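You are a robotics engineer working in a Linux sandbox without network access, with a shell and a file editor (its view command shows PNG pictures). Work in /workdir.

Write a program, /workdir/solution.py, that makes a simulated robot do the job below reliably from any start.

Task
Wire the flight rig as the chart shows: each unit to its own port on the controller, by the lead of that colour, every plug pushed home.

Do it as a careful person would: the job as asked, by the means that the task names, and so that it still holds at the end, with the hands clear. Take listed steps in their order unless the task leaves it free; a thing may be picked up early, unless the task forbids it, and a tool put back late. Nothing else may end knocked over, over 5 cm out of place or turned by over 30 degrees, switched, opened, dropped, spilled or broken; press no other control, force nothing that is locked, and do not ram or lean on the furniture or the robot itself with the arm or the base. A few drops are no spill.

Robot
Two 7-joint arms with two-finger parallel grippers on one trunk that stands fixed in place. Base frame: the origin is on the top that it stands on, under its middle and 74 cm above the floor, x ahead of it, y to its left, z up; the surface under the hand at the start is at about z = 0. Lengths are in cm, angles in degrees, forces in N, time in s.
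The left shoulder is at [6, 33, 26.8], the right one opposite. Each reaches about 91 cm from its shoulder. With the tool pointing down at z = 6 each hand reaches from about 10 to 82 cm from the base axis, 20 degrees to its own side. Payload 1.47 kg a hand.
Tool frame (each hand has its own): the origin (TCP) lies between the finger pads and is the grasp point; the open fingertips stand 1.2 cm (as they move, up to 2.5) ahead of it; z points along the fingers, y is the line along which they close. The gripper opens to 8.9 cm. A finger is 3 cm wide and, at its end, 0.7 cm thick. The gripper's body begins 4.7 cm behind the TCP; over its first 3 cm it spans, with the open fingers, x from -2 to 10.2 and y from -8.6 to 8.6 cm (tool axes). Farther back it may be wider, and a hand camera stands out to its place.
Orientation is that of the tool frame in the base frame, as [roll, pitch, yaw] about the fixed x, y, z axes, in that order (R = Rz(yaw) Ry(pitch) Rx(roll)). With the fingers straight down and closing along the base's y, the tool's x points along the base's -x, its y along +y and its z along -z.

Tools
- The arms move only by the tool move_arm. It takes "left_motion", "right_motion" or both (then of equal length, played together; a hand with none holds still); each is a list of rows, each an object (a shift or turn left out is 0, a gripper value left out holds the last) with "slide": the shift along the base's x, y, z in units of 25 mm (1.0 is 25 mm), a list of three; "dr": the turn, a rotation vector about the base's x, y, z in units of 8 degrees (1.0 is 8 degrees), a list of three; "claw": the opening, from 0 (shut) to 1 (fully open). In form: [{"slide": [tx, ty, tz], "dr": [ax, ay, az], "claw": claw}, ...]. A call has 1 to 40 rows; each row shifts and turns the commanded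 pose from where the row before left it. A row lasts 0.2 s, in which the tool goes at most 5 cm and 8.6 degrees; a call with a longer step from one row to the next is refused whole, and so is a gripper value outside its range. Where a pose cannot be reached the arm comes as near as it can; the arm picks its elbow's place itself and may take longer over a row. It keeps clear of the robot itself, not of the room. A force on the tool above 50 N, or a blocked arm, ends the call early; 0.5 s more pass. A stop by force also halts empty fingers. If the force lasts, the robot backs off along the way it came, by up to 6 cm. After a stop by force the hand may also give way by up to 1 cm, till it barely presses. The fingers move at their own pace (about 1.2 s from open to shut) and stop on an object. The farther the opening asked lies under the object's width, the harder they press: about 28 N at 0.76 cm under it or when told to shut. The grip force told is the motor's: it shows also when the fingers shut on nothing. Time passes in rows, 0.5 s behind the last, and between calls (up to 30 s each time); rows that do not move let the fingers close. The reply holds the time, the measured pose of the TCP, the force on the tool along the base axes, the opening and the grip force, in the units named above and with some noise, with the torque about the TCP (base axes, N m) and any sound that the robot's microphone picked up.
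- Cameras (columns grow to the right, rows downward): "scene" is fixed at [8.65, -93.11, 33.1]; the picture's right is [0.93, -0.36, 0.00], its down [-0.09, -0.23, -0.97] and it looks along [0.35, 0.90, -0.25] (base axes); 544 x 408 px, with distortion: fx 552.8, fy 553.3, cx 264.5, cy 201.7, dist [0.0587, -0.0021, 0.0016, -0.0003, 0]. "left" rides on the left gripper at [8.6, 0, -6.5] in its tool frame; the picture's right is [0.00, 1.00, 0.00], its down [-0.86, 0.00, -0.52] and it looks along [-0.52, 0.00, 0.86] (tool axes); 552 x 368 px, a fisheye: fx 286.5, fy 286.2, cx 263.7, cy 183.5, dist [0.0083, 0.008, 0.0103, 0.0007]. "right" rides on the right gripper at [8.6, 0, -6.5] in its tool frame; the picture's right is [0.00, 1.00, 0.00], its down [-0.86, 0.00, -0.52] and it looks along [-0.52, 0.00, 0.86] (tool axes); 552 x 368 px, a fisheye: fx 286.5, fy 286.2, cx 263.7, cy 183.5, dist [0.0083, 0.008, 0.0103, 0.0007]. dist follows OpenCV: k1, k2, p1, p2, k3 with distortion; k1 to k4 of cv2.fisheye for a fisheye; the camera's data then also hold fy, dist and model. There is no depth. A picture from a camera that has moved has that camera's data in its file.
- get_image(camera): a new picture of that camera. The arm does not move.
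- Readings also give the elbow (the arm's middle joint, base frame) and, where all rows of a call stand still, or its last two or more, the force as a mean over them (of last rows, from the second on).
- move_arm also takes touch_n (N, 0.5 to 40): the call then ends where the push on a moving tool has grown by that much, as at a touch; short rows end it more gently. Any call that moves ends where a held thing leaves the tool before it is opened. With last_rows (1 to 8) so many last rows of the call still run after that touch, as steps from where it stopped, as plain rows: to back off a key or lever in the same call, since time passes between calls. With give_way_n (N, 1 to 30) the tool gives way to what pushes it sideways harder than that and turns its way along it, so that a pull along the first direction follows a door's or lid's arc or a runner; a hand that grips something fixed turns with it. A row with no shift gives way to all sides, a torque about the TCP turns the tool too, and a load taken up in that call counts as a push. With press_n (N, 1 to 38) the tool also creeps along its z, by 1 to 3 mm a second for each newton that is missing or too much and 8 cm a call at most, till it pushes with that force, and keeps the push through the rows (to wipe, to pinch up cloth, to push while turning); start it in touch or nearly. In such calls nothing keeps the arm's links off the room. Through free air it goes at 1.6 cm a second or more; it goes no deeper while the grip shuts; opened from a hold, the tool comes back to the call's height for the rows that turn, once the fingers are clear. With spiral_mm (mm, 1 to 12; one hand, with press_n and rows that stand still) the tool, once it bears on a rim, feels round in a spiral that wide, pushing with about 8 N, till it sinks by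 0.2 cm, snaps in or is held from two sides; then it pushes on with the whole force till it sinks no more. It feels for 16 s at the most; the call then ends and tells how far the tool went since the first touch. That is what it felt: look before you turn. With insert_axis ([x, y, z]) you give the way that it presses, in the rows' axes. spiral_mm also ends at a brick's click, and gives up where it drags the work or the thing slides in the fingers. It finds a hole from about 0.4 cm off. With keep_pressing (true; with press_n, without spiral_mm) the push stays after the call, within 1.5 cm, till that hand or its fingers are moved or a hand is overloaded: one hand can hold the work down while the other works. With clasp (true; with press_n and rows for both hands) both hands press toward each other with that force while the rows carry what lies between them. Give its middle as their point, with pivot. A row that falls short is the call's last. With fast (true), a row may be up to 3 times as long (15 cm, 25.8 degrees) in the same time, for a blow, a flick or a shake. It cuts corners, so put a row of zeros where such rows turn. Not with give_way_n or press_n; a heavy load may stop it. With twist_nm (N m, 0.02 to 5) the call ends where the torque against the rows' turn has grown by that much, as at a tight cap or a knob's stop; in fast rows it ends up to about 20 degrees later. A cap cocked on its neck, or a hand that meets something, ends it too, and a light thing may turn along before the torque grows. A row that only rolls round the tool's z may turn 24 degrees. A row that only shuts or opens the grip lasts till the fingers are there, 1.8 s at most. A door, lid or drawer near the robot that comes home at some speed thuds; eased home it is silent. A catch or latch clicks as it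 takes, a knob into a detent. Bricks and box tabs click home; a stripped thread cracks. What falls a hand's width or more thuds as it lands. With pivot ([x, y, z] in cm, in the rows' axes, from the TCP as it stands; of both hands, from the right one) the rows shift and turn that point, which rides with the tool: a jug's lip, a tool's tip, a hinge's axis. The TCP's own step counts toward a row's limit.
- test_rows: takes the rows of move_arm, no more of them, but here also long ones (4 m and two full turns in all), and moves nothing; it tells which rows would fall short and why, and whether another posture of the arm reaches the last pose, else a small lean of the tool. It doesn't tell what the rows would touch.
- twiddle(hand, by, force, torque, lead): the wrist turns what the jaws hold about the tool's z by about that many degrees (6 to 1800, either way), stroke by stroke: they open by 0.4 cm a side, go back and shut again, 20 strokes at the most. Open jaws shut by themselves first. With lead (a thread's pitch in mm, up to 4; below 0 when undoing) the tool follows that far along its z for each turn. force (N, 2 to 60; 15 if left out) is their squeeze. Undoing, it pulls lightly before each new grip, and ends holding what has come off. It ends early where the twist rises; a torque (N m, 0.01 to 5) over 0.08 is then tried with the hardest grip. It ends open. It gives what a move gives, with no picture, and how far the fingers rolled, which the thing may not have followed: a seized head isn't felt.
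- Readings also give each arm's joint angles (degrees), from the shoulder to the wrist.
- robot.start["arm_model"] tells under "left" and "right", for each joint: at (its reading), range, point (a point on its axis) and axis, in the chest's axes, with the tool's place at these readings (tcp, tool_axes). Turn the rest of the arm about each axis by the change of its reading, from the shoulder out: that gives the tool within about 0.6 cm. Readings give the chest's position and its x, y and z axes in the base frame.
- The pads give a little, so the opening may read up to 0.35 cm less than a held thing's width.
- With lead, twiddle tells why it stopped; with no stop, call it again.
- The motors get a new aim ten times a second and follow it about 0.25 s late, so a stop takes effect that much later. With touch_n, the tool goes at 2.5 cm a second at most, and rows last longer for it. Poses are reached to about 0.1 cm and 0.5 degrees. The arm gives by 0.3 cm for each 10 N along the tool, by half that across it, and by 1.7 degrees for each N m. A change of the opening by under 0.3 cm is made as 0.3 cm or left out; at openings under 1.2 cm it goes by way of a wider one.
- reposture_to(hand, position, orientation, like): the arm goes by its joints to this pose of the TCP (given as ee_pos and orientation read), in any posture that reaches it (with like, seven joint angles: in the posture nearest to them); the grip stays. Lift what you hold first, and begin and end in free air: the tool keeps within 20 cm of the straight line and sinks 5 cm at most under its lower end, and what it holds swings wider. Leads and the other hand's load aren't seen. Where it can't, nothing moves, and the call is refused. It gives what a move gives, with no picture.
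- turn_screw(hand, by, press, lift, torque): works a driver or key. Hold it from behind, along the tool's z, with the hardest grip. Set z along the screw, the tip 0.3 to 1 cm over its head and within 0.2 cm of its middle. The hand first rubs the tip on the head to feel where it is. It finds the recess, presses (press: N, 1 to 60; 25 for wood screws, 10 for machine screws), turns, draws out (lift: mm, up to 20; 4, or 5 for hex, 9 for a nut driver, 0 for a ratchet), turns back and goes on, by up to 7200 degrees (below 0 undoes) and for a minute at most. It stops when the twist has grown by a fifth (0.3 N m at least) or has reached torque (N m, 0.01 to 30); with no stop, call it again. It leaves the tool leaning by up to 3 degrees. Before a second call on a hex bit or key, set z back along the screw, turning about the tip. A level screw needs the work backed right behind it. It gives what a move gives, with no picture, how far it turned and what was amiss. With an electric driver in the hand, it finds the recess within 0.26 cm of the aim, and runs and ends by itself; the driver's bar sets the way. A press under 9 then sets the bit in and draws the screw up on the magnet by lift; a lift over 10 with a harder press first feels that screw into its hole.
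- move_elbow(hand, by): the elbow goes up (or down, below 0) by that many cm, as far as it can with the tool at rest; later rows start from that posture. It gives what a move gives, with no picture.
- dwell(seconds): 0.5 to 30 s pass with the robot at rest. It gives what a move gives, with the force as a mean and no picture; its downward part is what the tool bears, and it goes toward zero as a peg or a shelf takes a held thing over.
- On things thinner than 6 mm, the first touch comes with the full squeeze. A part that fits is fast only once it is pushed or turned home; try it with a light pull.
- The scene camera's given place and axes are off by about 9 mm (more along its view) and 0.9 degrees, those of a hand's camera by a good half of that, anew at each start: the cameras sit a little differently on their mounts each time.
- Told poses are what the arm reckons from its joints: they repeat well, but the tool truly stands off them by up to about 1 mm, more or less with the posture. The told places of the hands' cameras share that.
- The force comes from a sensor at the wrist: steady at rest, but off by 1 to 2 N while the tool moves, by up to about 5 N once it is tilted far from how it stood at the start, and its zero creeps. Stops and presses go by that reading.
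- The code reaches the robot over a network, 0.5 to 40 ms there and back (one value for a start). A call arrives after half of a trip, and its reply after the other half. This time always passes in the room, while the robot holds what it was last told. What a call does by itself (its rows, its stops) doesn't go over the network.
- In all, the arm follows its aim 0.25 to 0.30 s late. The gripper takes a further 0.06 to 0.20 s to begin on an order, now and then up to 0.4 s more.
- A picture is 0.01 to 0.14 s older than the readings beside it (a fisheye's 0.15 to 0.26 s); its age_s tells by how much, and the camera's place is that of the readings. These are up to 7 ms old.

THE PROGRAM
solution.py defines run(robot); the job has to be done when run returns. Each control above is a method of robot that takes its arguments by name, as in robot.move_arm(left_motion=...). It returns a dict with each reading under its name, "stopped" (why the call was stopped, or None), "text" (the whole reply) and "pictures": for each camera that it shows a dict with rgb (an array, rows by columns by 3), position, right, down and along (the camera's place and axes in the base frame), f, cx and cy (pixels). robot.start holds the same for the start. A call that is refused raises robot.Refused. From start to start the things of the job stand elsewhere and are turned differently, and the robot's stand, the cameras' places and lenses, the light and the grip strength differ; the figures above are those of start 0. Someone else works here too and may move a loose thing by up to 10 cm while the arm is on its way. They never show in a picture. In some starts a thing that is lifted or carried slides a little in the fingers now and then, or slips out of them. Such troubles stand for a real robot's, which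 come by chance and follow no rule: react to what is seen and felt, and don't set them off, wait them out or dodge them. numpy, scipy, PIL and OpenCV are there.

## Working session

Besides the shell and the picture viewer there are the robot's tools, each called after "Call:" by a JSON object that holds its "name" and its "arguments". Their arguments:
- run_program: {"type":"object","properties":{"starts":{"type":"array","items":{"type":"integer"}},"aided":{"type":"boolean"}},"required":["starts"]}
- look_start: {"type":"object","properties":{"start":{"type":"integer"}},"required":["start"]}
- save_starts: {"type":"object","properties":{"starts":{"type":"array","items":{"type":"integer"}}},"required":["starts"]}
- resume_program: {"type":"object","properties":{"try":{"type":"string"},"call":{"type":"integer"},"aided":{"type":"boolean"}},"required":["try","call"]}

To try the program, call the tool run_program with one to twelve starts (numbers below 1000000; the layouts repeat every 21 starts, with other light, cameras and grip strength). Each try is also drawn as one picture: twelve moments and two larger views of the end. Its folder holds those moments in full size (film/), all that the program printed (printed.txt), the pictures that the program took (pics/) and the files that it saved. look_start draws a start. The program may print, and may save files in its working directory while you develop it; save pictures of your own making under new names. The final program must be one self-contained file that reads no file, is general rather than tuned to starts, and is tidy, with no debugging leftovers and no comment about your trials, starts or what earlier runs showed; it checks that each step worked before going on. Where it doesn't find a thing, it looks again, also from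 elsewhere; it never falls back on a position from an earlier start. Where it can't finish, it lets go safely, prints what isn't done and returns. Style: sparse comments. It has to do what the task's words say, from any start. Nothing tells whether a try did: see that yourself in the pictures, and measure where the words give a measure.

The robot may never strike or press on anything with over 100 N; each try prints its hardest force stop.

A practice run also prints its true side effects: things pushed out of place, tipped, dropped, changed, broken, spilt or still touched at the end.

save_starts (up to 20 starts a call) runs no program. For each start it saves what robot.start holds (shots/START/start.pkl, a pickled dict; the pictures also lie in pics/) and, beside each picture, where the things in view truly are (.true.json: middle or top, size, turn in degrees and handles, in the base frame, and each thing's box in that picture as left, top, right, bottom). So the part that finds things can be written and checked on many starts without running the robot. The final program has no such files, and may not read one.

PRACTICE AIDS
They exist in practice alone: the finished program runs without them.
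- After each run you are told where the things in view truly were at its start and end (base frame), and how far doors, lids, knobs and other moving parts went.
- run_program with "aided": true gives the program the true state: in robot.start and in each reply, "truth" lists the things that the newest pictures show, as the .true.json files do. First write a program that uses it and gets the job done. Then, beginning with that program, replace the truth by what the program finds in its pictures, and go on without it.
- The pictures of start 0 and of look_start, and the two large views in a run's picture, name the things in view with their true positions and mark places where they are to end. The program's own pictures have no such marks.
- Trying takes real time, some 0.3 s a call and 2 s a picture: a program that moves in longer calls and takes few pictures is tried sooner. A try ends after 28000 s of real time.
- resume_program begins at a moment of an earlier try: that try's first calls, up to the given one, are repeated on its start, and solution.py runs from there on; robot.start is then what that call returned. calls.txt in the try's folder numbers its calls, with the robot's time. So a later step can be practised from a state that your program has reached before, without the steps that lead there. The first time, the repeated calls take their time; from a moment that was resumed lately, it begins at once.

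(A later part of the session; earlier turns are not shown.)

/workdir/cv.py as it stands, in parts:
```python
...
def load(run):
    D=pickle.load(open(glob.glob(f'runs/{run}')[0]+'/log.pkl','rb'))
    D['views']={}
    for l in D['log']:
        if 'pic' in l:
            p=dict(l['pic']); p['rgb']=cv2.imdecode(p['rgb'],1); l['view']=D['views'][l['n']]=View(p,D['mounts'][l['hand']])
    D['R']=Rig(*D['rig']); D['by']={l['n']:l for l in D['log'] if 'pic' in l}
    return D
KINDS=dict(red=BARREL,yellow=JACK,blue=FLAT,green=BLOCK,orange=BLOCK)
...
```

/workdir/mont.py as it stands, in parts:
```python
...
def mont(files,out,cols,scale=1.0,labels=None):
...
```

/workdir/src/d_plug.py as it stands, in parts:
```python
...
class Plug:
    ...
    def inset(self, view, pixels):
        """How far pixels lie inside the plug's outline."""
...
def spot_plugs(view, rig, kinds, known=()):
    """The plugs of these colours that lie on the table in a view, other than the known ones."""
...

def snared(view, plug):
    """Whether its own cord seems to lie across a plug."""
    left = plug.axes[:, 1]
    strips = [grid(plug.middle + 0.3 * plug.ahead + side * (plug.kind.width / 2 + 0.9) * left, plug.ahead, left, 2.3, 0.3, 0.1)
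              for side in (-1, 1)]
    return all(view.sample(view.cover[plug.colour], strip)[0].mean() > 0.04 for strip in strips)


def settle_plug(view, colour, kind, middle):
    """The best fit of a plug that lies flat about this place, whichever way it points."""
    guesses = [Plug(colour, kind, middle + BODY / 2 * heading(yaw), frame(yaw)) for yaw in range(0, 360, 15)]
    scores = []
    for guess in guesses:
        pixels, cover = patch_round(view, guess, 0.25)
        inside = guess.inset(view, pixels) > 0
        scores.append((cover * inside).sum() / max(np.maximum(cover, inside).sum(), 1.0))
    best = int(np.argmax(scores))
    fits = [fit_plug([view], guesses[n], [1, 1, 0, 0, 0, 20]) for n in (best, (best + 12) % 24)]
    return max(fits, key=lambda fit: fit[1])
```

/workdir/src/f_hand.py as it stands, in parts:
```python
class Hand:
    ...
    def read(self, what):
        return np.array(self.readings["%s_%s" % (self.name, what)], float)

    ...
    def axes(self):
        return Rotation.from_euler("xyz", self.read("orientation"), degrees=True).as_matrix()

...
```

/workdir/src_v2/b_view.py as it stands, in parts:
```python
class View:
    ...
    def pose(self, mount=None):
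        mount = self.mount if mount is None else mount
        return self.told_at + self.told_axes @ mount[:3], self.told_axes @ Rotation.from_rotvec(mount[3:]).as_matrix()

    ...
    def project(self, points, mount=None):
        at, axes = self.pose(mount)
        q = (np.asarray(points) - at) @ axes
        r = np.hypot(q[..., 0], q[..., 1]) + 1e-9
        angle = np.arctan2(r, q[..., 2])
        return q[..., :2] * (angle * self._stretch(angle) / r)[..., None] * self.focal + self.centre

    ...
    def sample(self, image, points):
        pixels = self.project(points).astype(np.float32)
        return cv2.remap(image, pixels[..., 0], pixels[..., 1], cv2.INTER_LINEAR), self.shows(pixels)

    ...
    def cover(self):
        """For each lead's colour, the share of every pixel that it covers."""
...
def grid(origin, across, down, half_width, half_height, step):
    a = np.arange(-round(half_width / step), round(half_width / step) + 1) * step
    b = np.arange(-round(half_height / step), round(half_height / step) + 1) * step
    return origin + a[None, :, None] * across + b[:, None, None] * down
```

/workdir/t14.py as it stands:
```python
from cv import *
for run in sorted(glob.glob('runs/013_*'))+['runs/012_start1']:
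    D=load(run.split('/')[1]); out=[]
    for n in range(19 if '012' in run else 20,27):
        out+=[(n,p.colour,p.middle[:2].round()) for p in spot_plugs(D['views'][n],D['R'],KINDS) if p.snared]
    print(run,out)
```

```bash
cd /workdir && cat src/f_hand.py src/g_job.py
```

```text
class Hand:
    """One arm with its gripper and camera; readings is the newest reply, shared by both hands."""

    def __init__(self, robot, name, readings):
        self.robot, self.name, self.readings = robot, name, readings
        self.side = 1 if name == "left" else -1
        self.mount = np.zeros(6)
        self.rest = np.array([31.0, 28.0 * self.side, 25.0])
        self.heard_pop = False

    def read(self, what):
        return np.array(self.readings["%s_%s" % (self.name, what)], float)

    @property
    def at(self):
        return self.read("ee_pos")

    @property
    def axes(self):
        return Rotation.from_euler("xyz", self.read("orientation"), degrees=True).as_matrix()

    def heard(self, *sounds):
        return any(sound in line for line in self.readings["text"].splitlines() if line.startswith("heard")
                   for sound in sounds)

    def look(self):
        return View(self.robot.get_image(camera=self.name)["pictures"][self.name], self.mount)

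    def turn_to(self, axes):
        return Rotation.from_matrix(axes @ self.axes.T).as_rotvec(degrees=True)

    def play(self, shift=(0, 0, 0), turn=(0, 0, 0), rows=1, still=2, opening=None, **options):
        """One call of even rows and then still ones; whether it ran to its end."""
        row = {"slide": (np.array(shift) / rows / 2.5).tolist(), "dr": (np.array(turn) / rows / 8.0).tolist()}
        if opening is not None:
            row["claw"] = float(np.clip(opening / FULL_OPENING, 0, 1))
        motion = [row] * rows + [{"slide": [0, 0, 0]}] * still
        self.readings.update(self.robot.move_arm(**{self.name + "_motion": motion}, **options))
        self.heard_pop |= self.heard("pop")
        return not self.readings["stopped"]

    def reach(self, at, axes=None, speed=11.0, within=0.4, **options):
        """Goes in a straight line; whether it got there."""
        axes = self.axes if axes is None else axes
        for _ in range(5):
            shift, turn = at - self.at, self.turn_to(axes)
            rows = max(1, int(np.ceil(max(np.linalg.norm(shift) / (0.2 * speed), np.linalg.norm(turn) / 5.0))))
            share = min(1.0, 36 / rows)
            if not self.play(shift * share, turn * share, min(rows, 36), **options):
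                return False
            if np.abs(at - self.at).max() < within and np.linalg.norm(self.turn_to(axes)) < 0.3 + 5 * within:
                return True
        return np.abs(at - self.at).max() < 3 * within and np.linalg.norm(self.turn_to(axes)) < 2.0

    def go(self, at, axes=None, **options):
        if not self.reach(at, axes, **options):
            raise Setback("the %s hand didn't get there: %s" % (self.name, self.readings["stopped"] or "out of reach"))

    def set_fingers(self, opening):
        change = abs(opening - self.read("width"))
        self.play(opening=opening, still=3 + int(change / 1.4))

    def rise(self):
        if self.at[2] < TRAVEL_HEIGHT - 1:
            self.reach(level(self.at, TRAVEL_HEIGHT), speed=6.0)

    def let_go(self, back=0.0):
        """Opens the fingers a little, backs off by so much and lifts them, opening further if they catch."""
        for room in (0.9, 1.0, 1.5):
            self.set_fingers(self.read("width") + room)
            if back:
                self.play(back * self.axes[:, 0], rows=2)
            if self.at[2] > HOVER_HEIGHT or self.reach(level(self.at, HOVER_HEIGHT + 0.7), speed=2.5, touch_n=5):
                break
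            back = 0.5
        self.rise()

    def enter(self, entry, grip):
        """Comes down at the entry and goes on to the grip, gently."""
        axes = tool(grip.yaw)
        self.go(level(entry.at, HOVER_HEIGHT), axes, speed=5.0, within=0.1, opening=entry.opening)
        self.set_fingers(entry.opening)
        self.reach(entry.at, axes, speed=2.5, within=0.07, touch_n=4)
        if entry is not grip and self.at[2] < entry.at[2] + 0.4:
            self.reach(level(grip.at, max(entry.at[2], self.at[2])), axes, speed=1.5, within=0.1, touch_n=6)
            self.set_fingers(grip.opening)
            self.reach(grip.at, axes, speed=2.0, within=0.07, touch_n=4)
        if np.linalg.norm((self.at - grip.at)[:2]) > 0.3 or self.at[2] > max(grip.at[2] + 0.15, FINGERTIPS + 0.52):
            raise Setback("something is in the way of the %s hand's fingers" % self.name)

    def travel(self, at, axes, **options):
        """Goes there over the top of the rig; whether it got there."""
        self.rise()
        if at[2] < TRAVEL_HEIGHT - 1:
            return self.reach(level(at, TRAVEL_HEIGHT), axes, **options) and self.reach(at, axes, speed=5.0)
        return self.reach(at, axes, **options)

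    def look_from(self, at, axes):
        self.travel(np.array(at, float), axes, opening=FULL_OPENING, within=1.0)
        return self.look()

    def park(self):
        """Goes out of the other hand's way, and back into its working posture."""
        if np.linalg.norm(self.at - self.rest) > 1.5:
            self.travel(self.rest, tool(), within=1.0)
        for lower in (0.0, 3.0, 6.0):
            if np.abs(self.read("joint angles") - POSTURE).max() < 30:
                break
            try:
                self.readings.update(self.robot.reposture_to(
                    hand=self.name, position=(self.rest - lower * UP).tolist(), orientation=[180, 0, 180], like=POSTURE))
            except self.robot.Refused:
                continue


class Job:
    def __init__(self, robot):
        readings = dict(robot.start)
        self.hands = [Hand(robot, name, readings) for name in ("left", "right")]
        self.rig, self.colours, self.kinds = None, [], {}
        self.home = set()
        self.loose = []
        self.setbacks, self.misses, self.freed = Counter(), Counter(), None
        self.laid_aside = set()
        self.refused = robot.Refused

    def use(self, y):
        """The hand for work at this y, with the other one out of its way."""
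        hand, other = self.hands if y > 0 else self.hands[::-1]
        other.park()
        return hand

    def seated(self, index):
        colour = self.colours[SOCKETS[index].row]
        return Plug(colour, self.kinds[colour], self.rig.sockets[index], self.rig.axes)

    def open_sockets(self, colour):
        return [i for i, socket in enumerate(SOCKETS) if self.colours[socket.row] == colour and i not in self.home]

    def measure_rig(self):
        """Finds the row of sockets, and corrects both cameras' mounts by it."""
        views = []
        for x, y, z, yaw in ((32, 14, 17, 0), (27, 24, 20, -10), (36, 6, 16, 10)):
            for hand in self.hands:
                views.append((hand.name, self.use(hand.side).look_from([x, hand.side * y, z], tool(hand.side * yaw, 22))))
            self.rig = find_rig([view for _, view in views])
            if self.rig is not None:
                break
        else:
            raise Setback("the sockets don't show")
        for hand in self.hands[::-1]:
            middle = (7.0 if hand.side > 0 else -15.0)
            for yaw, tilt, roll, offset, elevation in ((0, 25, 0, 10, 29), (30, 22, 0, 0, 42), (0, 22, 22, -4, 42),
                                                       (-30, 22, 0, 0, 42), (0, 22, -22, 4, 42), (0, 25, 0, -8, 29),
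                                                       (0, 0, 0, -4, 42), (0, 0, 0, 8, 42)):
                axes = tool(self.rig.yaw + yaw, tilt, roll)
                target = self.rig.place(0, middle + hand.side * offset, SOCKET_HEIGHT)
                camera = target - 18 * frame(self.rig.yaw + yaw, -elevation)[:, 0]
                views.append((hand.name, self.use(hand.side).look_from(camera - axes @ CAMERA_AT, axes)))
        for reach in (1.8, 0.8, 0.4):
            sightings = sight_sockets(self.rig, views, reach)
            if len(sightings) < 8:
                raise Setback("too few sockets show")
            self.rig, misses = adjust(self.rig, {hand.name: hand.mount for hand in self.hands}, sightings)
        if np.median(misses) > 1.5 or any(sum(name == hand.name for name, *_ in sightings) < 4 for hand in self.hands):
            raise Setback("the views of the sockets don't agree")
        trace("rig", self.rig.middle, self.rig.yaw, self.rig.offsets, np.median(misses), len(misses))

    def read_chart(self):
        for hand, depth, offset, height, tilt in zip(2 * self.hands, (-12, -12, -17, -8), (1, -1, 4, -4),
                                                     (22, 22, 25, 20), (38, 38, 34, 42)):
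            axes = tool(self.rig.yaw, tilt)
            view = self.use(hand.side).look_from(self.rig.place(depth, offset, height) - axes @ CAMERA_AT, axes)
            self.colours = chart_colours(view, self.rig)
            trace("chart", self.colours)
            if self.colours:
                self.kinds = {self.colours[socket.row]: socket.kind for socket in SOCKETS}
                return
        raise Setback("the chart can't be read")

    def note(self, view):
        """Takes the loose plugs in a view into the list, in place of older sightings."""
        kinds = {colour: kind for colour, kind in self.kinds.items() if self.open_sockets(colour)}
        at = view.pose()[0]
        seen = [plug for plug in spot_plugs(view, self.rig, kinds, [self.seated(i) for i in self.home])
                if np.linalg.norm((plug.middle - at)[:2]) < 1.2 * at[2]]
        older = [old for old in self.loose
                 if all(new.colour != old.colour or np.linalg.norm(new.middle - old.middle) > 2.0 for new in seen)]
        self.loose = [plug for colour in kinds
                      for plug in [p for p in seen + older if p.colour == colour][:len(self.open_sockets(colour))]]

    def locate(self, near):
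        """Looks over the table, first near this place, till every loose plug is accounted for."""
        def spread(depth, offsets):
            return sorted((self.rig.place(depth, offset, 19.0) for offset in offsets), key=lambda p: abs(p[1] - near[1]))

        for at in spread(-8, (33, 11, -11, -33)) + spread(-17, (22, 0, -22, -48)) + spread(-4, (42, 0, -48)):
            if len(self.loose) + len(self.home) == len(SOCKETS):
                break
            self.note(self.use(at[1]).look_from(at, tool(self.rig.yaw, -8)))

    def moves(self):
        moves = []
        for colour in self.colours:
            sockets = self.open_sockets(colour)
            plugs = sorted((p for p in self.loose if p.colour == colour), key=lambda p: -p.middle @ self.rig.left)
            if len(plugs) == 1:
                sockets = [min(sockets, key=lambda i: np.linalg.norm(self.rig.sockets[i] - plugs[0].at))]
            for plug, index in zip(plugs, sockets):
                moves.append(Move(plug, index, self.seated(index), next((p for p in plugs if p is not plug), None)))
        return moves

    def choose(self):
        """The next move; where its plug is only to be laid aside, also the rating of places and the wanted shift."""
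        moves = self.moves()
        outlook = Outlook(moves, [self.seated(index) for index in self.home])
        order = outlook.order([0.5 * self.setbacks[move.index] - 2.5 * (move.index == self.freed) for move in moves])
        trace("order", [SOCKETS[moves[n].index].name for n in order],
              np.array([outlook.trouble(moves[n].plug, order[:k]) for k, n in enumerate(order)]))
        snaring = [n for n, move in enumerate(moves) if move.mate is not None and move.mate.snared]
        for candidates, wanted in ((snaring, -12 * self.rig.ahead), (outlook.endangered(order), np.zeros(3))):
            for n in candidates:
                if moves[n].index not in self.laid_aside:
                    self.laid_aside.add(moves[n].index)
                    return moves[n], (outlook.hazard(order, n), wanted)
        return moves[order[0]], None

    def survey(self, hand, rough):
        """Looks at a plug from four sides."""
        depth, offset, _ = self.rig.local(rough.middle)
        far = min(max(depth - 13, self.rig.local([NEAREST - 1, rough.middle[1], 0])[0]), -15.0)
        near = min(max(depth - 3, far + 8), -7.5)
        views = []
        for back, side in ((far, 8), (far, -8), (near, -5), (near, 4)):
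            axes = tool(self.rig.yaw, np.clip(np.degrees(np.arctan2(depth - back, 19.5)) - 33, -22, 0))
            views.append(hand.look_from(self.rig.place(back, min(offset + side, 48), 20.0) - axes @ CAMERA_AT, axes))
        self.loose.remove(rough)
        self.note(views[-1])
        close = [p for p in self.loose if p.colour == rough.colour and np.linalg.norm(p.middle - rough.middle) < 4.0]
        start = min(close, key=lambda p: np.linalg.norm(p.middle - rough.middle), default=rough)
        plug, overlap = fit_plug(views, start, [1, 1, 0.5, 0 if rough.kind.round else 15, 8, 15], (1.0, 0.5, 0.3))
        trace("survey", plug.colour, plug.middle, plug.yaw, plug.pitch, plug.axes[2, 1] * 57, overlap, plug=plug)
        if overlap < 0.6:
            raise Setback("the %s plug isn't where it was" % rough.colour)
        if abs(plug.middle[2] - plug.kind.height / 2) < 0.25 and abs(plug.pitch) < 5:
            plug = fit_plug(views, plug.flat(), [1, 1, 0, 0, 0, 10], (0.3,))[0]
        fits = [fit_plug(views, other, [1, 1, 0.3, 0, 5, 10]) for other in self.loose
                if other is not start and np.linalg.norm(other.middle - plug.middle) < 13]
        others = [other for other, overlap in fits if overlap > 0.6]
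        cords = locate_cords(views, self.rig, [plug, *others, *map(self.seated, self.home)], plug.middle)
        own = cords[plug.colour]
        course = follow_cord(plug, own)
        line = np.concatenate([plug.at - np.outer([BODY, BODY + RELIEF / 2], plug.ahead), course])
        cords[plug.colour] = own[(np.linalg.norm((own[:, None] - line) * [1, 1, 0.5], axis=-1) > 0.65).all(axis=1)]
        solids = [self.rig.edges(), *(self.seated(i).stub() for i in self.home), *(other.bulk() for other in others)]
        scene = Scene(plug, course, np.concatenate(list(cords.values())), np.concatenate(solids))
        trace("cloud", None, cloud=scene)
        return scene

    def hover(self, hand, plug, grip):
        """Goes over a grip and returns the plug as it shows from there."""
        if not hand.travel(level(grip.at, HOVER_HEIGHT), tool(grip.yaw), opening=max(grip.opening, 2.3)):
            raise Setback("the %s plug is out of reach" % plug.colour)
        seen, overlap = fit_plug([hand.look()], plug, [0.5, 0.5, 0, 0, 0, 5])
        trace("hover", seen.middle - plug.middle, seen.yaw - plug.yaw, overlap, plug=seen)
        if overlap < 0.6 or np.linalg.norm(seen.middle - plug.middle) > 0.8:
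            raise Setback("the %s plug has moved" % plug.colour)
        return seen

    def take(self, hand, plug, entry, grip):
        """Grasps a plug by its body; returns it in the tool's frame."""
        seen, direct = self.hover(hand, plug, grip), entry is grip
        grip = grip.following(plug, seen)
        hand.enter(grip if direct else entry.following(plug, seen), grip)
        if not direct:
            pushed, overlap = fit_plug([hand.look()], seen, [1.5, 0.3, 0, 0, 0, 5], (1.5, 0.7, 0.3))
            trace("slid", pushed.middle - seen.middle, pushed.yaw - seen.yaw, overlap, plug=pushed)
            if overlap < 0.55 or np.linalg.norm(pushed.middle - seen.middle) > 0.7:
                hand.reach(level(entry.at, hand.at[2]), speed=2.0, touch_n=4)
                raise Setback("the %s plug was pushed away" % plug.colour)
            seen = pushed
        hand.set_fingers(0.0)
        trace("grip", hand.read("width"), hand.read("grip_force"), hand.at - grip.at)
        if abs(hand.read("width") - plug.kind.width) > 0.16:
            raise Setback("the fingers didn't close on the %s plug alone" % plug.colour)
        held = seen.within(hand.at, hand.axes)
        return Plug(plug.colour, plug.kind, held.at * [1, 0, 1], TOOL_DOWN @ frame(0, seen.pitch))

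    def still_held(self, hand, held):
        """Whether the camera sees a plug where it was taken in the fingers."""
        expected = held.carried(hand.at, hand.axes)
        seen, overlap = fit_plug([hand.look()], expected, [0.6, 0.2, 0, 0, 0, 2], (0.9, 0.5, 0.3))
        trace("held", seen.middle - expected.middle, overlap, plug=expected)
        return overlap > 0.65 and abs((seen.middle - expected.middle) @ expected.ahead) < 0.45

    def aim(self, held, index, gap):
        """The tool's pose that holds a plug square to its socket, with this gap before the face."""
        axes = self.rig.axes @ held.axes.T
        return self.rig.sockets[index] - gap * self.rig.ahead - axes @ held.at, axes

    def gap(self, hand, held, index):
        return (self.rig.sockets[index] - held.carried(hand.at, hand.axes).at) @ self.rig.ahead

    def carry(self, hand, at, axes, height=CARRY_HEIGHT):
        """Takes a held plug over the other leads, keeping in front of the rig, and stops if its cord pulls."""
        depth, offset, _ = self.rig.local(hand.at)
        stops = [(level(hand.at, height), None)]
        if depth > -4.0:
            stops.append((self.rig.place(-5.0, offset, height), None))
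        for place, turned in stops + [(level(at, height), axes)]:
            hand.go(place, turned, speed=2.5, within=1.0, touch_n=6)
        hand.go(at, axes, speed=2.5, within=0.3, touch_n=5)

    def push(self, hand, held, index):
        """Pushes a plug in, giving way sideways; whether it snapped home."""
        axes = self.aim(held, index, 0.0)[1]
        zero, start, felt_round = hand.read("contact_force"), hand.at, False
        for _ in range(40):
            force = self.rig.axes.T @ (hand.read("contact_force") - zero)
            drift = np.linalg.norm(self.rig.axes.T[1:] @ (hand.at - start))
            gap = self.gap(hand, held, index)
            trace("push", gap, force, hand.at - start, hand.heard("snap"))
            if hand.heard("snap", "click") and gap < 0.6:
                return True
            if -force[0] > 14 and gap > 0.55 and not felt_round:
                hand.play(-0.2 * self.rig.ahead)
                hand.play(rows=1, still=11, press_n=10, insert_axis=self.rig.ahead.tolist(), spiral_mm=5)
                trace("spiral", hand.readings["stopped"])
                start, felt_round = hand.at, True
                continue
            if -force[0] > (16 if gap > 0.55 else 32) or drift > 0.45 or gap < -0.7:
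                break
            shift = [0.22 if -force[0] < 3 else 0.12, *np.clip(0.025 * force[1:], -0.15, 0.15)]
            hand.play(self.rig.axes @ shift, 0.7 * hand.turn_to(axes))
        return False

    def stands_out(self, view, index):
        """How far a plug stands out of its socket; None where it doesn't show there."""
        plug, overlap = fit_plug([view], self.seated(index), [0.7, 0.15, 0, 0, 0, 2])
        trace("seat", SOCKETS[index].name, self.rig.local(plug.at)[0], overlap, plug=plug)
        return -self.rig.local(plug.at)[0] if overlap > 0.6 else None

    def insert(self, hand, held, index):
        """Takes a held plug to its socket and pushes it home; else lays it down again."""
        origin, tip = (hand.at, hand.axes), held.kind.tip
        try:
            self.carry(hand, *self.aim(held, index, tip + 1.2))
            if not self.still_held(hand, held):
                raise Setback("the %s plug has slipped" % held.colour)
            hand.go(*self.aim(held, index, tip + 0.35), speed=2.0, within=0.04, touch_n=5)
            if not self.push(hand, held, index):
                out = tip + 0.8 - self.gap(hand, held, index)
                hand.play(-0.25 * self.rig.ahead)
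                if hand.reach(hand.at - out * self.rig.ahead, speed=1.5, touch_n=14):
                    raise Setback("the %s plug didn't go into %s" % (held.colour, SOCKETS[index].name))
        except Setback:
            if hand.read("width") > 0.15:
                self.lay_down(hand, *origin)
            raise
        hand.let_go(back=1.0)
        self.home.add(index)
        self.confirm(index, hand.look())

    def lay_down(self, hand, at, axes, height=CARRY_HEIGHT):
        at = at - max(self.rig.local(at)[0] + 6.0, 0.0) * self.rig.ahead
        try:
            self.carry(hand, at + 0.2 * UP, axes, height)
        except Setback:
            hand.reach(level(hand.at, at[2] + 0.2), speed=2.5, touch_n=4)

    def confirm(self, index, view):
        """Checks by sight that a plug is home, and pushes it again if it stands out."""
        hand, plug = self.use(self.rig.sockets[index][1]), self.seated(index)
        out = self.stands_out(view, index)
        for side in (-5, 5):
            if out is None or out > SEATED_WITHIN:
                view = hand.look_from(self.rig.place(-9, self.rig.offsets[index] + side, 16), tool(self.rig.yaw))
                again = self.stands_out(view, index)
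                out = out if again is None else again
        if out is not None and out <= SEATED_WITHIN:
            return True
        if out is not None and out < plug.kind.tip + 0.2:
            grip = body_grip(plug.moved([-out, 0, 0, 0, 0, 0]), GRIP_BACK + 0.3)
            held = self.take(hand, plug.moved([-out, 0, 0, 0, 0, 0]), grip, grip)
            self.push(hand, held, index)
            hand.let_go(back=1.0)
            return False
        self.home.discard(index)
        raise Setback("the %s plug isn't in %s" % (plug.colour, SOCKETS[index].name))

    def tug(self, hand, scene, least):
        """Draws a plug by its lead to where it can be grasped."""
        entry, grip, shift = plan_tug(scene, self.rig, least)
        trace("tug", entry, grip, shift)
        self.hover(hand, scene.plug, grip)
        hand.enter(entry, grip)
        hand.set_fingers(0.0)
        trace("tug width", hand.read("width"))
        if hand.read("width") < 0.12:
            raise Setback("the fingers missed the %s lead" % scene.plug.colour)
        if hand.reach(hand.at + 0.5 * UP, speed=2.0, touch_n=5):
            hand.reach(hand.at + shift, speed=2.5, touch_n=3)
        hand.let_go()

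    def attempt(self, move, aside):
        """One go at a plug: into its socket, to a safer place, or out from under what hinders the grasp."""
        index = move.index
        hand = self.use(move.plug.middle[1] + (0.0 if aside else self.rig.sockets[index][1]))
        self.freed = None
        try:
            scene = self.survey(hand, move.plug)
            plug = scene.plug
            way = None if self.misses[index] > 1 or abs(plug.pitch) > 15 else plan_grasp(scene)
            trace("plan", SOCKETS[index].name, *(way or [None]), way and withdrawal(scene, *way), "ASIDE" if aside else "")
            if way is None:
                if not aside:
                    self.misses[index] = 0
                    self.setbacks[index] += 1
                    self.tug(hand, scene, min(2.0 + self.setbacks[index], 6.0))
                    self.freed = index
                return
            self.misses[index] += not aside
            spot = plan_spot(scene, self.rig, *aside) if aside else None
            held = self.take(hand, plug, *way)
            back = withdrawal(scene, *way)
            if back:
                hand.reach(hand.at - back * heading(plug.yaw) + 0.1 * UP, speed=2.0, touch_n=3)
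            if aside:
                trace("aside", spot.at - plug.at)
                axes = spot.axes @ held.axes.T
                self.lay_down(hand, spot.at - axes @ held.at, axes, CARRY_HEIGHT + 0.4 * np.linalg.norm(aside[1]))
                hand.let_go()
            else:
                self.insert(hand, held, index)
        except (Setback, self.refused) as setback:
            trace("setback", setback)
            self.setbacks[index] += 1
            hand.let_go()
        finally:
            self.loose = [plug for plug in self.loose if plug.colour != move.plug.colour]

    def inspect(self):
        """Looks over all plugs that were pushed home; whether they all still are."""
        fine = True
        for hand in self.hands:
            hand.heard_pop = False
        for group in ((0, 1), (2, 3, 4), (5, 6, 7), (8, 9)):
            at = self.rig.place(-5, self.rig.offsets[list(group)].mean(), 14)
            view = self.use(at[1]).look_from(at, tool(self.rig.yaw))
            for index in self.home.intersection(group):
                try:
                    fine &= self.confirm(index, view)
                except (Setback, self.refused) as setback:
                    trace("setback", setback)
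                    self.use(self.rig.sockets[index][1]).let_go()
                    fine = False
        return fine

    def work(self):
        for hand in self.hands:
            hand.park()
        self.measure_rig()
        self.read_chart()
        near, fruitless = self.rig.sockets[0], 0
        for _ in range(MOST_ROUNDS):
            if any(hand.heard_pop for hand in self.hands):
                self.inspect()
            self.locate(near)
            if self.loose:
                move, aside = self.choose()
                self.attempt(move, aside)
                near = move.plug.middle
            elif self.inspect():
                fruitless += 1
                if len(self.home) == len(SOCKETS) or fruitless > 2:
                    return
        self.inspect()


def run(robot):
    job = Job(robot)
    try:
        job.work()
    except (Setback, robot.Refused) as setback:
        print("Stopped: %s" % setback)
    for hand in job.hands:
        hand.let_go()
        hand.park()
    left_open = [socket.name for index, socket in enumerate(SOCKETS) if index not in job.home]
    print("Not wired: " + ", ".join(left_open) if left_open else "All ten plugs are home.")
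```

```bash
cd /workdir && cat harness.py mk.sh tv.sh pv.py cv.py dev.py; ls runs; python3 t14.py
```

```text
# ---- development harness ----
import pickle, time, traceback
np.set_printoptions(precision=2, suppress=True, linewidth=200)
LOG = []
STATE = {"truth": None, "calls": 0, "pics": 0, "clock": 0}
_out = []
def fmt(a):
    if isinstance(a, (float, np.floating)): return "%.2f" % a
    if isinstance(a, np.ndarray) and a.ndim == 0: return "%.2f" % a
    if isinstance(a, Grip): return "Grip(%s %.0f %.1f)" % (a.at, a.yaw, a.opening)
    return str(a)
def trace(tag, *a, plug=None, cloud=None):
    line = "[c%d p%d] %s %s" % (STATE["calls"], STATE["pics"], tag, " ".join(fmt(x) for x in a))
    if plug is not None and STATE["truth"]:
        c = plug.at + plug.ahead * (plug.kind.tip - (3.7 + plug.kind.tip) / 2)
        T = [t for t in STATE["truth"] if t["name"] == plug.colour + " plug"]
        if T:
            t = min(T, key=lambda t: np.linalg.norm(t["centre"] - c))
            line += " || err %s yaw %.0f tilt %s" % (c - t["centre"], wrap(plug.yaw - t["yaw"] - 90), t["tilt"])
    if cloud is not None:
        LOG.append({"cloud": ((cloud[0].colour, cloud[0].at, cloud[0].axes), cloud[1], cloud[2].astype(np.float16)), "solids": cloud[3].astype(np.float16), "pics": STATE["pics"]}); return
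    _out.append(line)
    open("trace.txt", "a").write(line + "\n")
class Spy:
    def __init__(s, robot): s._r = robot; s.start = robot.start; s.Refused = robot.Refused
    def __getattr__(s, name):
        f = getattr(s._r, name)
        def g(**k):
            STATE["calls"] += 1
            r = f(**k)
            if name == "get_image":
                STATE["pics"] += 1; STATE["truth"] = r.get("truth")
                pic = dict(r["pictures"][k["camera"]]); pic["rgb"] = cv2.imencode(".png", pic["rgb"])[1]
                LOG.append({"n": STATE["pics"], "call": STATE["calls"], "hand": k["camera"], "pic": pic, "truth": r.get("truth"),
                            "read": {x: y for x, y in STATE.get("last", {}).items() if x.startswith(k["camera"])}})
            else:
                STATE["last"] = r
                odd = [l[:260] for l in r["text"].split("\n") if (l.split(":")[0] not in r or l.startswith("heard")) and not l.startswith("heard: snap") and "touch" not in l[:0]]
                if r.get("stopped"): trace("STOP", r["stopped"][:90], *[(np.array(r[h + "_ee_pos"]), r[h + "_contact_force"]) for h in ("left", "right") if h + "_motion" in k])
                if odd and not r.get("stopped") or "heard: pop" in r["text"]: trace("NOTE", odd)
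            return r
        return g
_run = run
_Job = Job
class Job(_Job):
    def __init__(s, *a): super().__init__(*a); STATE["job"] = s
def run(robot):
    t0 = time.time()
    try: _run(Spy(robot))
    except Exception: traceback.print_exc(); trace("CRASH", traceback.format_exc())
    j = STATE["job"]
    pickle.dump({"log": LOG, "rig": j.rig and (j.rig.middle, j.rig.yaw, j.rig.offsets), "mounts": {h.name: h.mount for h in j.hands}}, open("log.pkl", "wb"))
    print(" | ".join(l.split("] ", 1)[1][8:60] for l in _out if "setback" in l[:24] or "CRASH" in l)[:330])
    print("asides %d, pops %d, tugs %d, slides %d," % (sum("] aside" in l for l in _out), sum("heard: pop" in l for l in _out), sum(" tug Grip" in l for l in _out), sum(" slid " in l for l in _out)), end=" ")
    print("home %d, setbacks %d, calls %d, pics %d, cpu %.0f, wall %.0f" % (len(j.home), sum(j.setbacks.values()), STATE["calls"], STATE["pics"], time.process_time(), time.time() - t0))
#!/bin/bash
cd /workdir && cat src/*.py harness.py > solution.py && python3 -c "import ast;ast.parse(open('solution.py').read())" && (python3 -m pyflakes solution.py 2>/dev/null; true)
#!/bin/bash
# tv.sh run pattern-from lines
grep -v "\] push\|\] hover\|\] held\|\] cloud" runs/$1/trace.txt | sed 's/|| err.*tilt/tilt/; s/Grip//g; s/  */ /g' | cut -c1-${2:-150}
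import sys,glob,pickle,cv2
from mont import mont
D=pickle.load(open(glob.glob(f'runs/{sys.argv[1]}')[0]+'/log.pkl','rb')); by={l['n']:l for l in D['log'] if 'pic' in l}
idx=[int(a) for a in sys.argv[4:]]
mont([cv2.imdecode(by[i]['pic']['rgb'],1)[:,:,::-1].copy() for i in idx],'v/a.png',int(sys.argv[2]),float(sys.argv[3]),[f"p{i} c{by[i]['call']} {by[i]['hand']}" for i in idx])
"""cv.py run n...: survey picture with the cloud drawn on it"""
from dev import *
def load(run):
    D=pickle.load(open(glob.glob(f'runs/{run}')[0]+'/log.pkl','rb'))
    D['views']={}
    for l in D['log']:
        if 'pic' in l:
            p=dict(l['pic']); p['rgb']=cv2.imdecode(p['rgb'],1); l['view']=D['views'][l['n']]=View(p,D['mounts'][l['hand']])
    D['R']=Rig(*D['rig']); D['by']={l['n']:l for l in D['log'] if 'pic' in l}
    return D
KINDS=dict(red=BARREL,yellow=JACK,blue=FLAT,green=BLOCK,orange=BLOCK)
def draw(D,n):
    l=[l for l in D['log'] if 'cloud' in l and l['pics']==n][0]
    (c,at,ax),course,obs=l['cloud']; plug=Plug(c,KINDS[c],at,ax); obs=obs.astype(float)
    v=D['views'][n]; u0=v.project(plug.middle).astype(int); R=80
    pad=cv2.copyMakeBorder(v.rgb[:,:,::-1],R,R,R,R,0)
    a=cv2.resize(pad[u0[1]:u0[1]+2*R,u0[0]:u0[0]+2*R],(280,280),interpolation=cv2.INTER_CUBIC)
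    b=np.full((280,280,3),255,np.uint8); f=lambda p:tuple(np.round((np.array(p)-plug.middle)[[1,0]]*20+140).astype(int).tolist())
    for p in obs[np.argsort(obs[:,2])]:
        col=cv2.applyColorMap(np.uint8([[min(255,p[2]*70)]]),cv2.COLORMAP_JET)[0,0].tolist(); cv2.circle(b,f(p),2,col,-1)
    for p in course: cv2.circle(b,f(p),2,(255,0,255),-1)
    for p in plug.parts()[0]: cv2.circle(b,f(p),1,(0,0,0),-1)
    g=body_grip(plug); h=g.opening/2+0.8
    cv2.polylines(b,[np.array([f(g.at+frame(g.yaw)@[x,y,0]) for x,y in ((1.2,h),(1.2,-h),(-1.2,-h),(-1.2,h))])],True,(0,0,0))
    return np.hstack([a,b])
if __name__=='__main__':
    ims=[];lab=[]
    for a in sys.argv[1:]:
        run,ns=a.split(':'); D=load(run)
        for n in ns.split(','): ims.append(draw(D,int(n))); lab.append(f'{run} p{n}')
    mont(ims,'v/a.png',2,1.0,lab)
import glob,pickle,time,sys
for f in sorted(glob.glob('/workdir/src/*.py')): exec(compile(open(f).read(),f,'exec'))
from mont import mont
np.set_printoptions(precision=2,suppress=True,linewidth=200)
def calib(L,verbose=False):
    mounts={'left':np.zeros(6),'right':np.zeros(6)}
    for l in L: l['view']=View(l['pic'],mounts[l['hand']])
    rig=find_rig([l['view'] for l in L if l['tag']=='coarse'])
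    if rig is None: return None,None,None,None
    if verbose: print('coarse',rig.middle,rig.yaw)
    V=[(l['hand'],l['view']) for l in L if l['tag'] in('coarse','cal')]
    for reach in (1.3,0.4):
        S=sight_sockets(rig,V,reach)
        rig,m=adjust(rig,mounts,S)
    return rig,mounts,S,m
002_start1
004_start0
005_start0
006_start0
006_start1
006_start11
006_start12
006_start13
006_start15
006_start17
006_start18
006_start2
006_start5
006_start6
006_start9
007_start0
008_start0
009_start0
010_start17
011_start0
011_start1
011_start6
012_start1
012_start10
012_start11
012_start12
012_start13
012_start2
012_start3
012_start4
012_start5
012_start7
012_start8
012_start9
013_start1
013_start11
013_start3
013_start5
013_start8
013_start9
014_start5
runs/013_start1 [(20, 'blue', array([42.,  4.])), (21, 'blue', array([42.,  4.])), (22, 'blue', array([42.,  4.])), (23, 'blue', array([42.,  4.])), (24, 'blue', array([42.,  4.])), (25, 'blue', array([42.,  4.])), (25, 'orange', array([ 39., -20.])), (26, 'blue', array([42.,  4.]))]
runs/013_start11 [(21, 'green', array([ 31., -15.])), (24, 'yellow', array([33., 20.])), (24, 'orange', array([ 35., -32.])), (26, 'orange', array([ 32., -42.]))]
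runs/013_start3 [(20, 'blue', array([36.,  6.])), (23, 'green', array([33., -2.])), (25, 'yellow', array([34., 22.])), (25, 'blue', array([39., 16.])), (25, 'orange', array([ 35., -31.])), (26, 'blue', array([39., 16.]))]
runs/013_start5 [(21, 'green', array([36., -5.])), (25, 'red', array([41., 37.]))]
runs/013_start8 [(20, 'blue', array([40.,  6.])), (24, 'green', array([ 32., -23.])), (24, 'orange', array([ 40., -25.]))]
runs/013_start9 [(24, 'blue', array([35., -5.])), (25, 'green', array([ 31., -22.]))]
runs/012_start1 [(19, 'blue', array([42.,  4.])), (20, 'blue', array([42.,  4.])), (21, 'blue', array([42.,  4.])), (22, 'red', array([41., 37.])), (22, 'blue', array([42.,  4.])), (23, 'blue', array([42.,  4.])), (24, 'blue', array([41.,  4.])), (25, 'blue', array([41.,  4.])), (26, 'blue', array([41.,  4.]))]
```

```bash
cd /workdir && cat > t15.py <<'EOF'
from cv import *
ims=[];lab=[]
for run in sorted(glob.glob('runs/013_*'))+['runs/012_start1']:
    D=load(run.split('/')[1])
    for n in range(19 if '012' in run else 20,27):
        v=D['views'][n]
        for p in spot_plugs(v,D['R'],KINDS):
            if p.snared and (n in(20,21,24,25) or p.colour!='blue'):
                u0=v.project(p.middle).astype(int); R=70
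                pad=cv2.copyMakeBorder(v.rgb,R,R,R,R,0)
                a=cv2.resize(pad[u0[1]:u0[1]+2*R,u0[0]:u0[0]+2*R],(210,210),interpolation=cv2.INTER_CUBIC)
                at=v.pose()[0]
                ims.append(a.copy()); lab.append(f"{run[-7:]} {n} {p.colour[:2]} y{p.yaw:.0f} {np.linalg.norm((p.middle-at)[:2])/at[2]:.1f}")
mont(ims,'v/a.png',6,1.0,lab)
EOF
python3 t15.py
```

```text
(no output)
```

View /workdir/v/a.png

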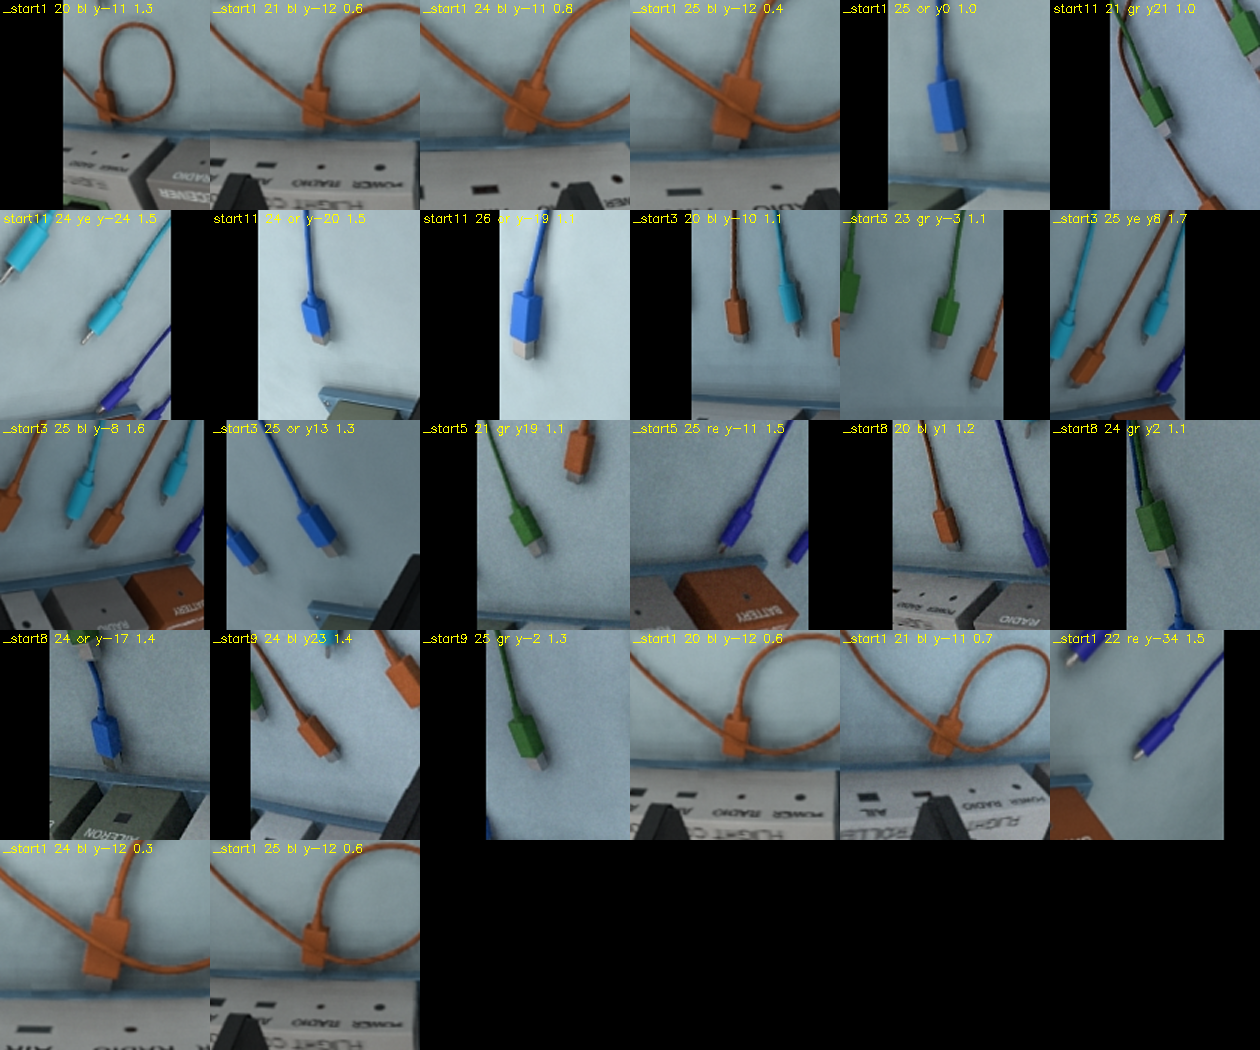

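```bash
cd /workdir && python3 - <<'EOF'
s=open('src/d_plug.py').read()
old=s[s.index('def snared'):s.index('def settle_plug')]
new='''def snared(view, plug):
    """Whether its own cord seems to lie across a plug."""
    left = plug.axes[:, 1]
    for side in (-1, 1):
        strip = grid(plug.middle + 0.3 * plug.ahead + side * (plug.kind.width / 2 + 0.9) * left, plug.ahead, left, 2.3, 0.3, 0.1)
        beside = plug.inset(view, view.project(strip).reshape(-1, 2)) < -3
        if (view.sample(view.cover[plug.colour], strip)[0].ravel() * beside).mean() < 0.04:
            return False
    return True


'''
open('src/d_plug.py','w').write(s.replace(old,new))
EOF
python3 t14.py && ./mk.sh
```

```text
runs/013_start1 [(21, 'blue', array([42.,  4.])), (22, 'blue', array([42.,  4.])), (23, 'blue', array([42.,  4.])), (24, 'blue', array([42.,  4.])), (25, 'blue', array([42.,  4.])), (26, 'blue', array([42.,  4.]))]
runs/013_start11 []
runs/013_start3 []
runs/013_start5 []
runs/013_start8 []
runs/013_start9 []
runs/012_start1 [(20, 'blue', array([42.,  4.])), (21, 'blue', array([42.,  4.])), (22, 'blue', array([42.,  4.])), (23, 'blue', array([42.,  4.])), (24, 'blue', array([41.,  4.])), (25, 'blue', array([41.,  4.])), (26, 'blue', array([41.,  4.]))]
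```

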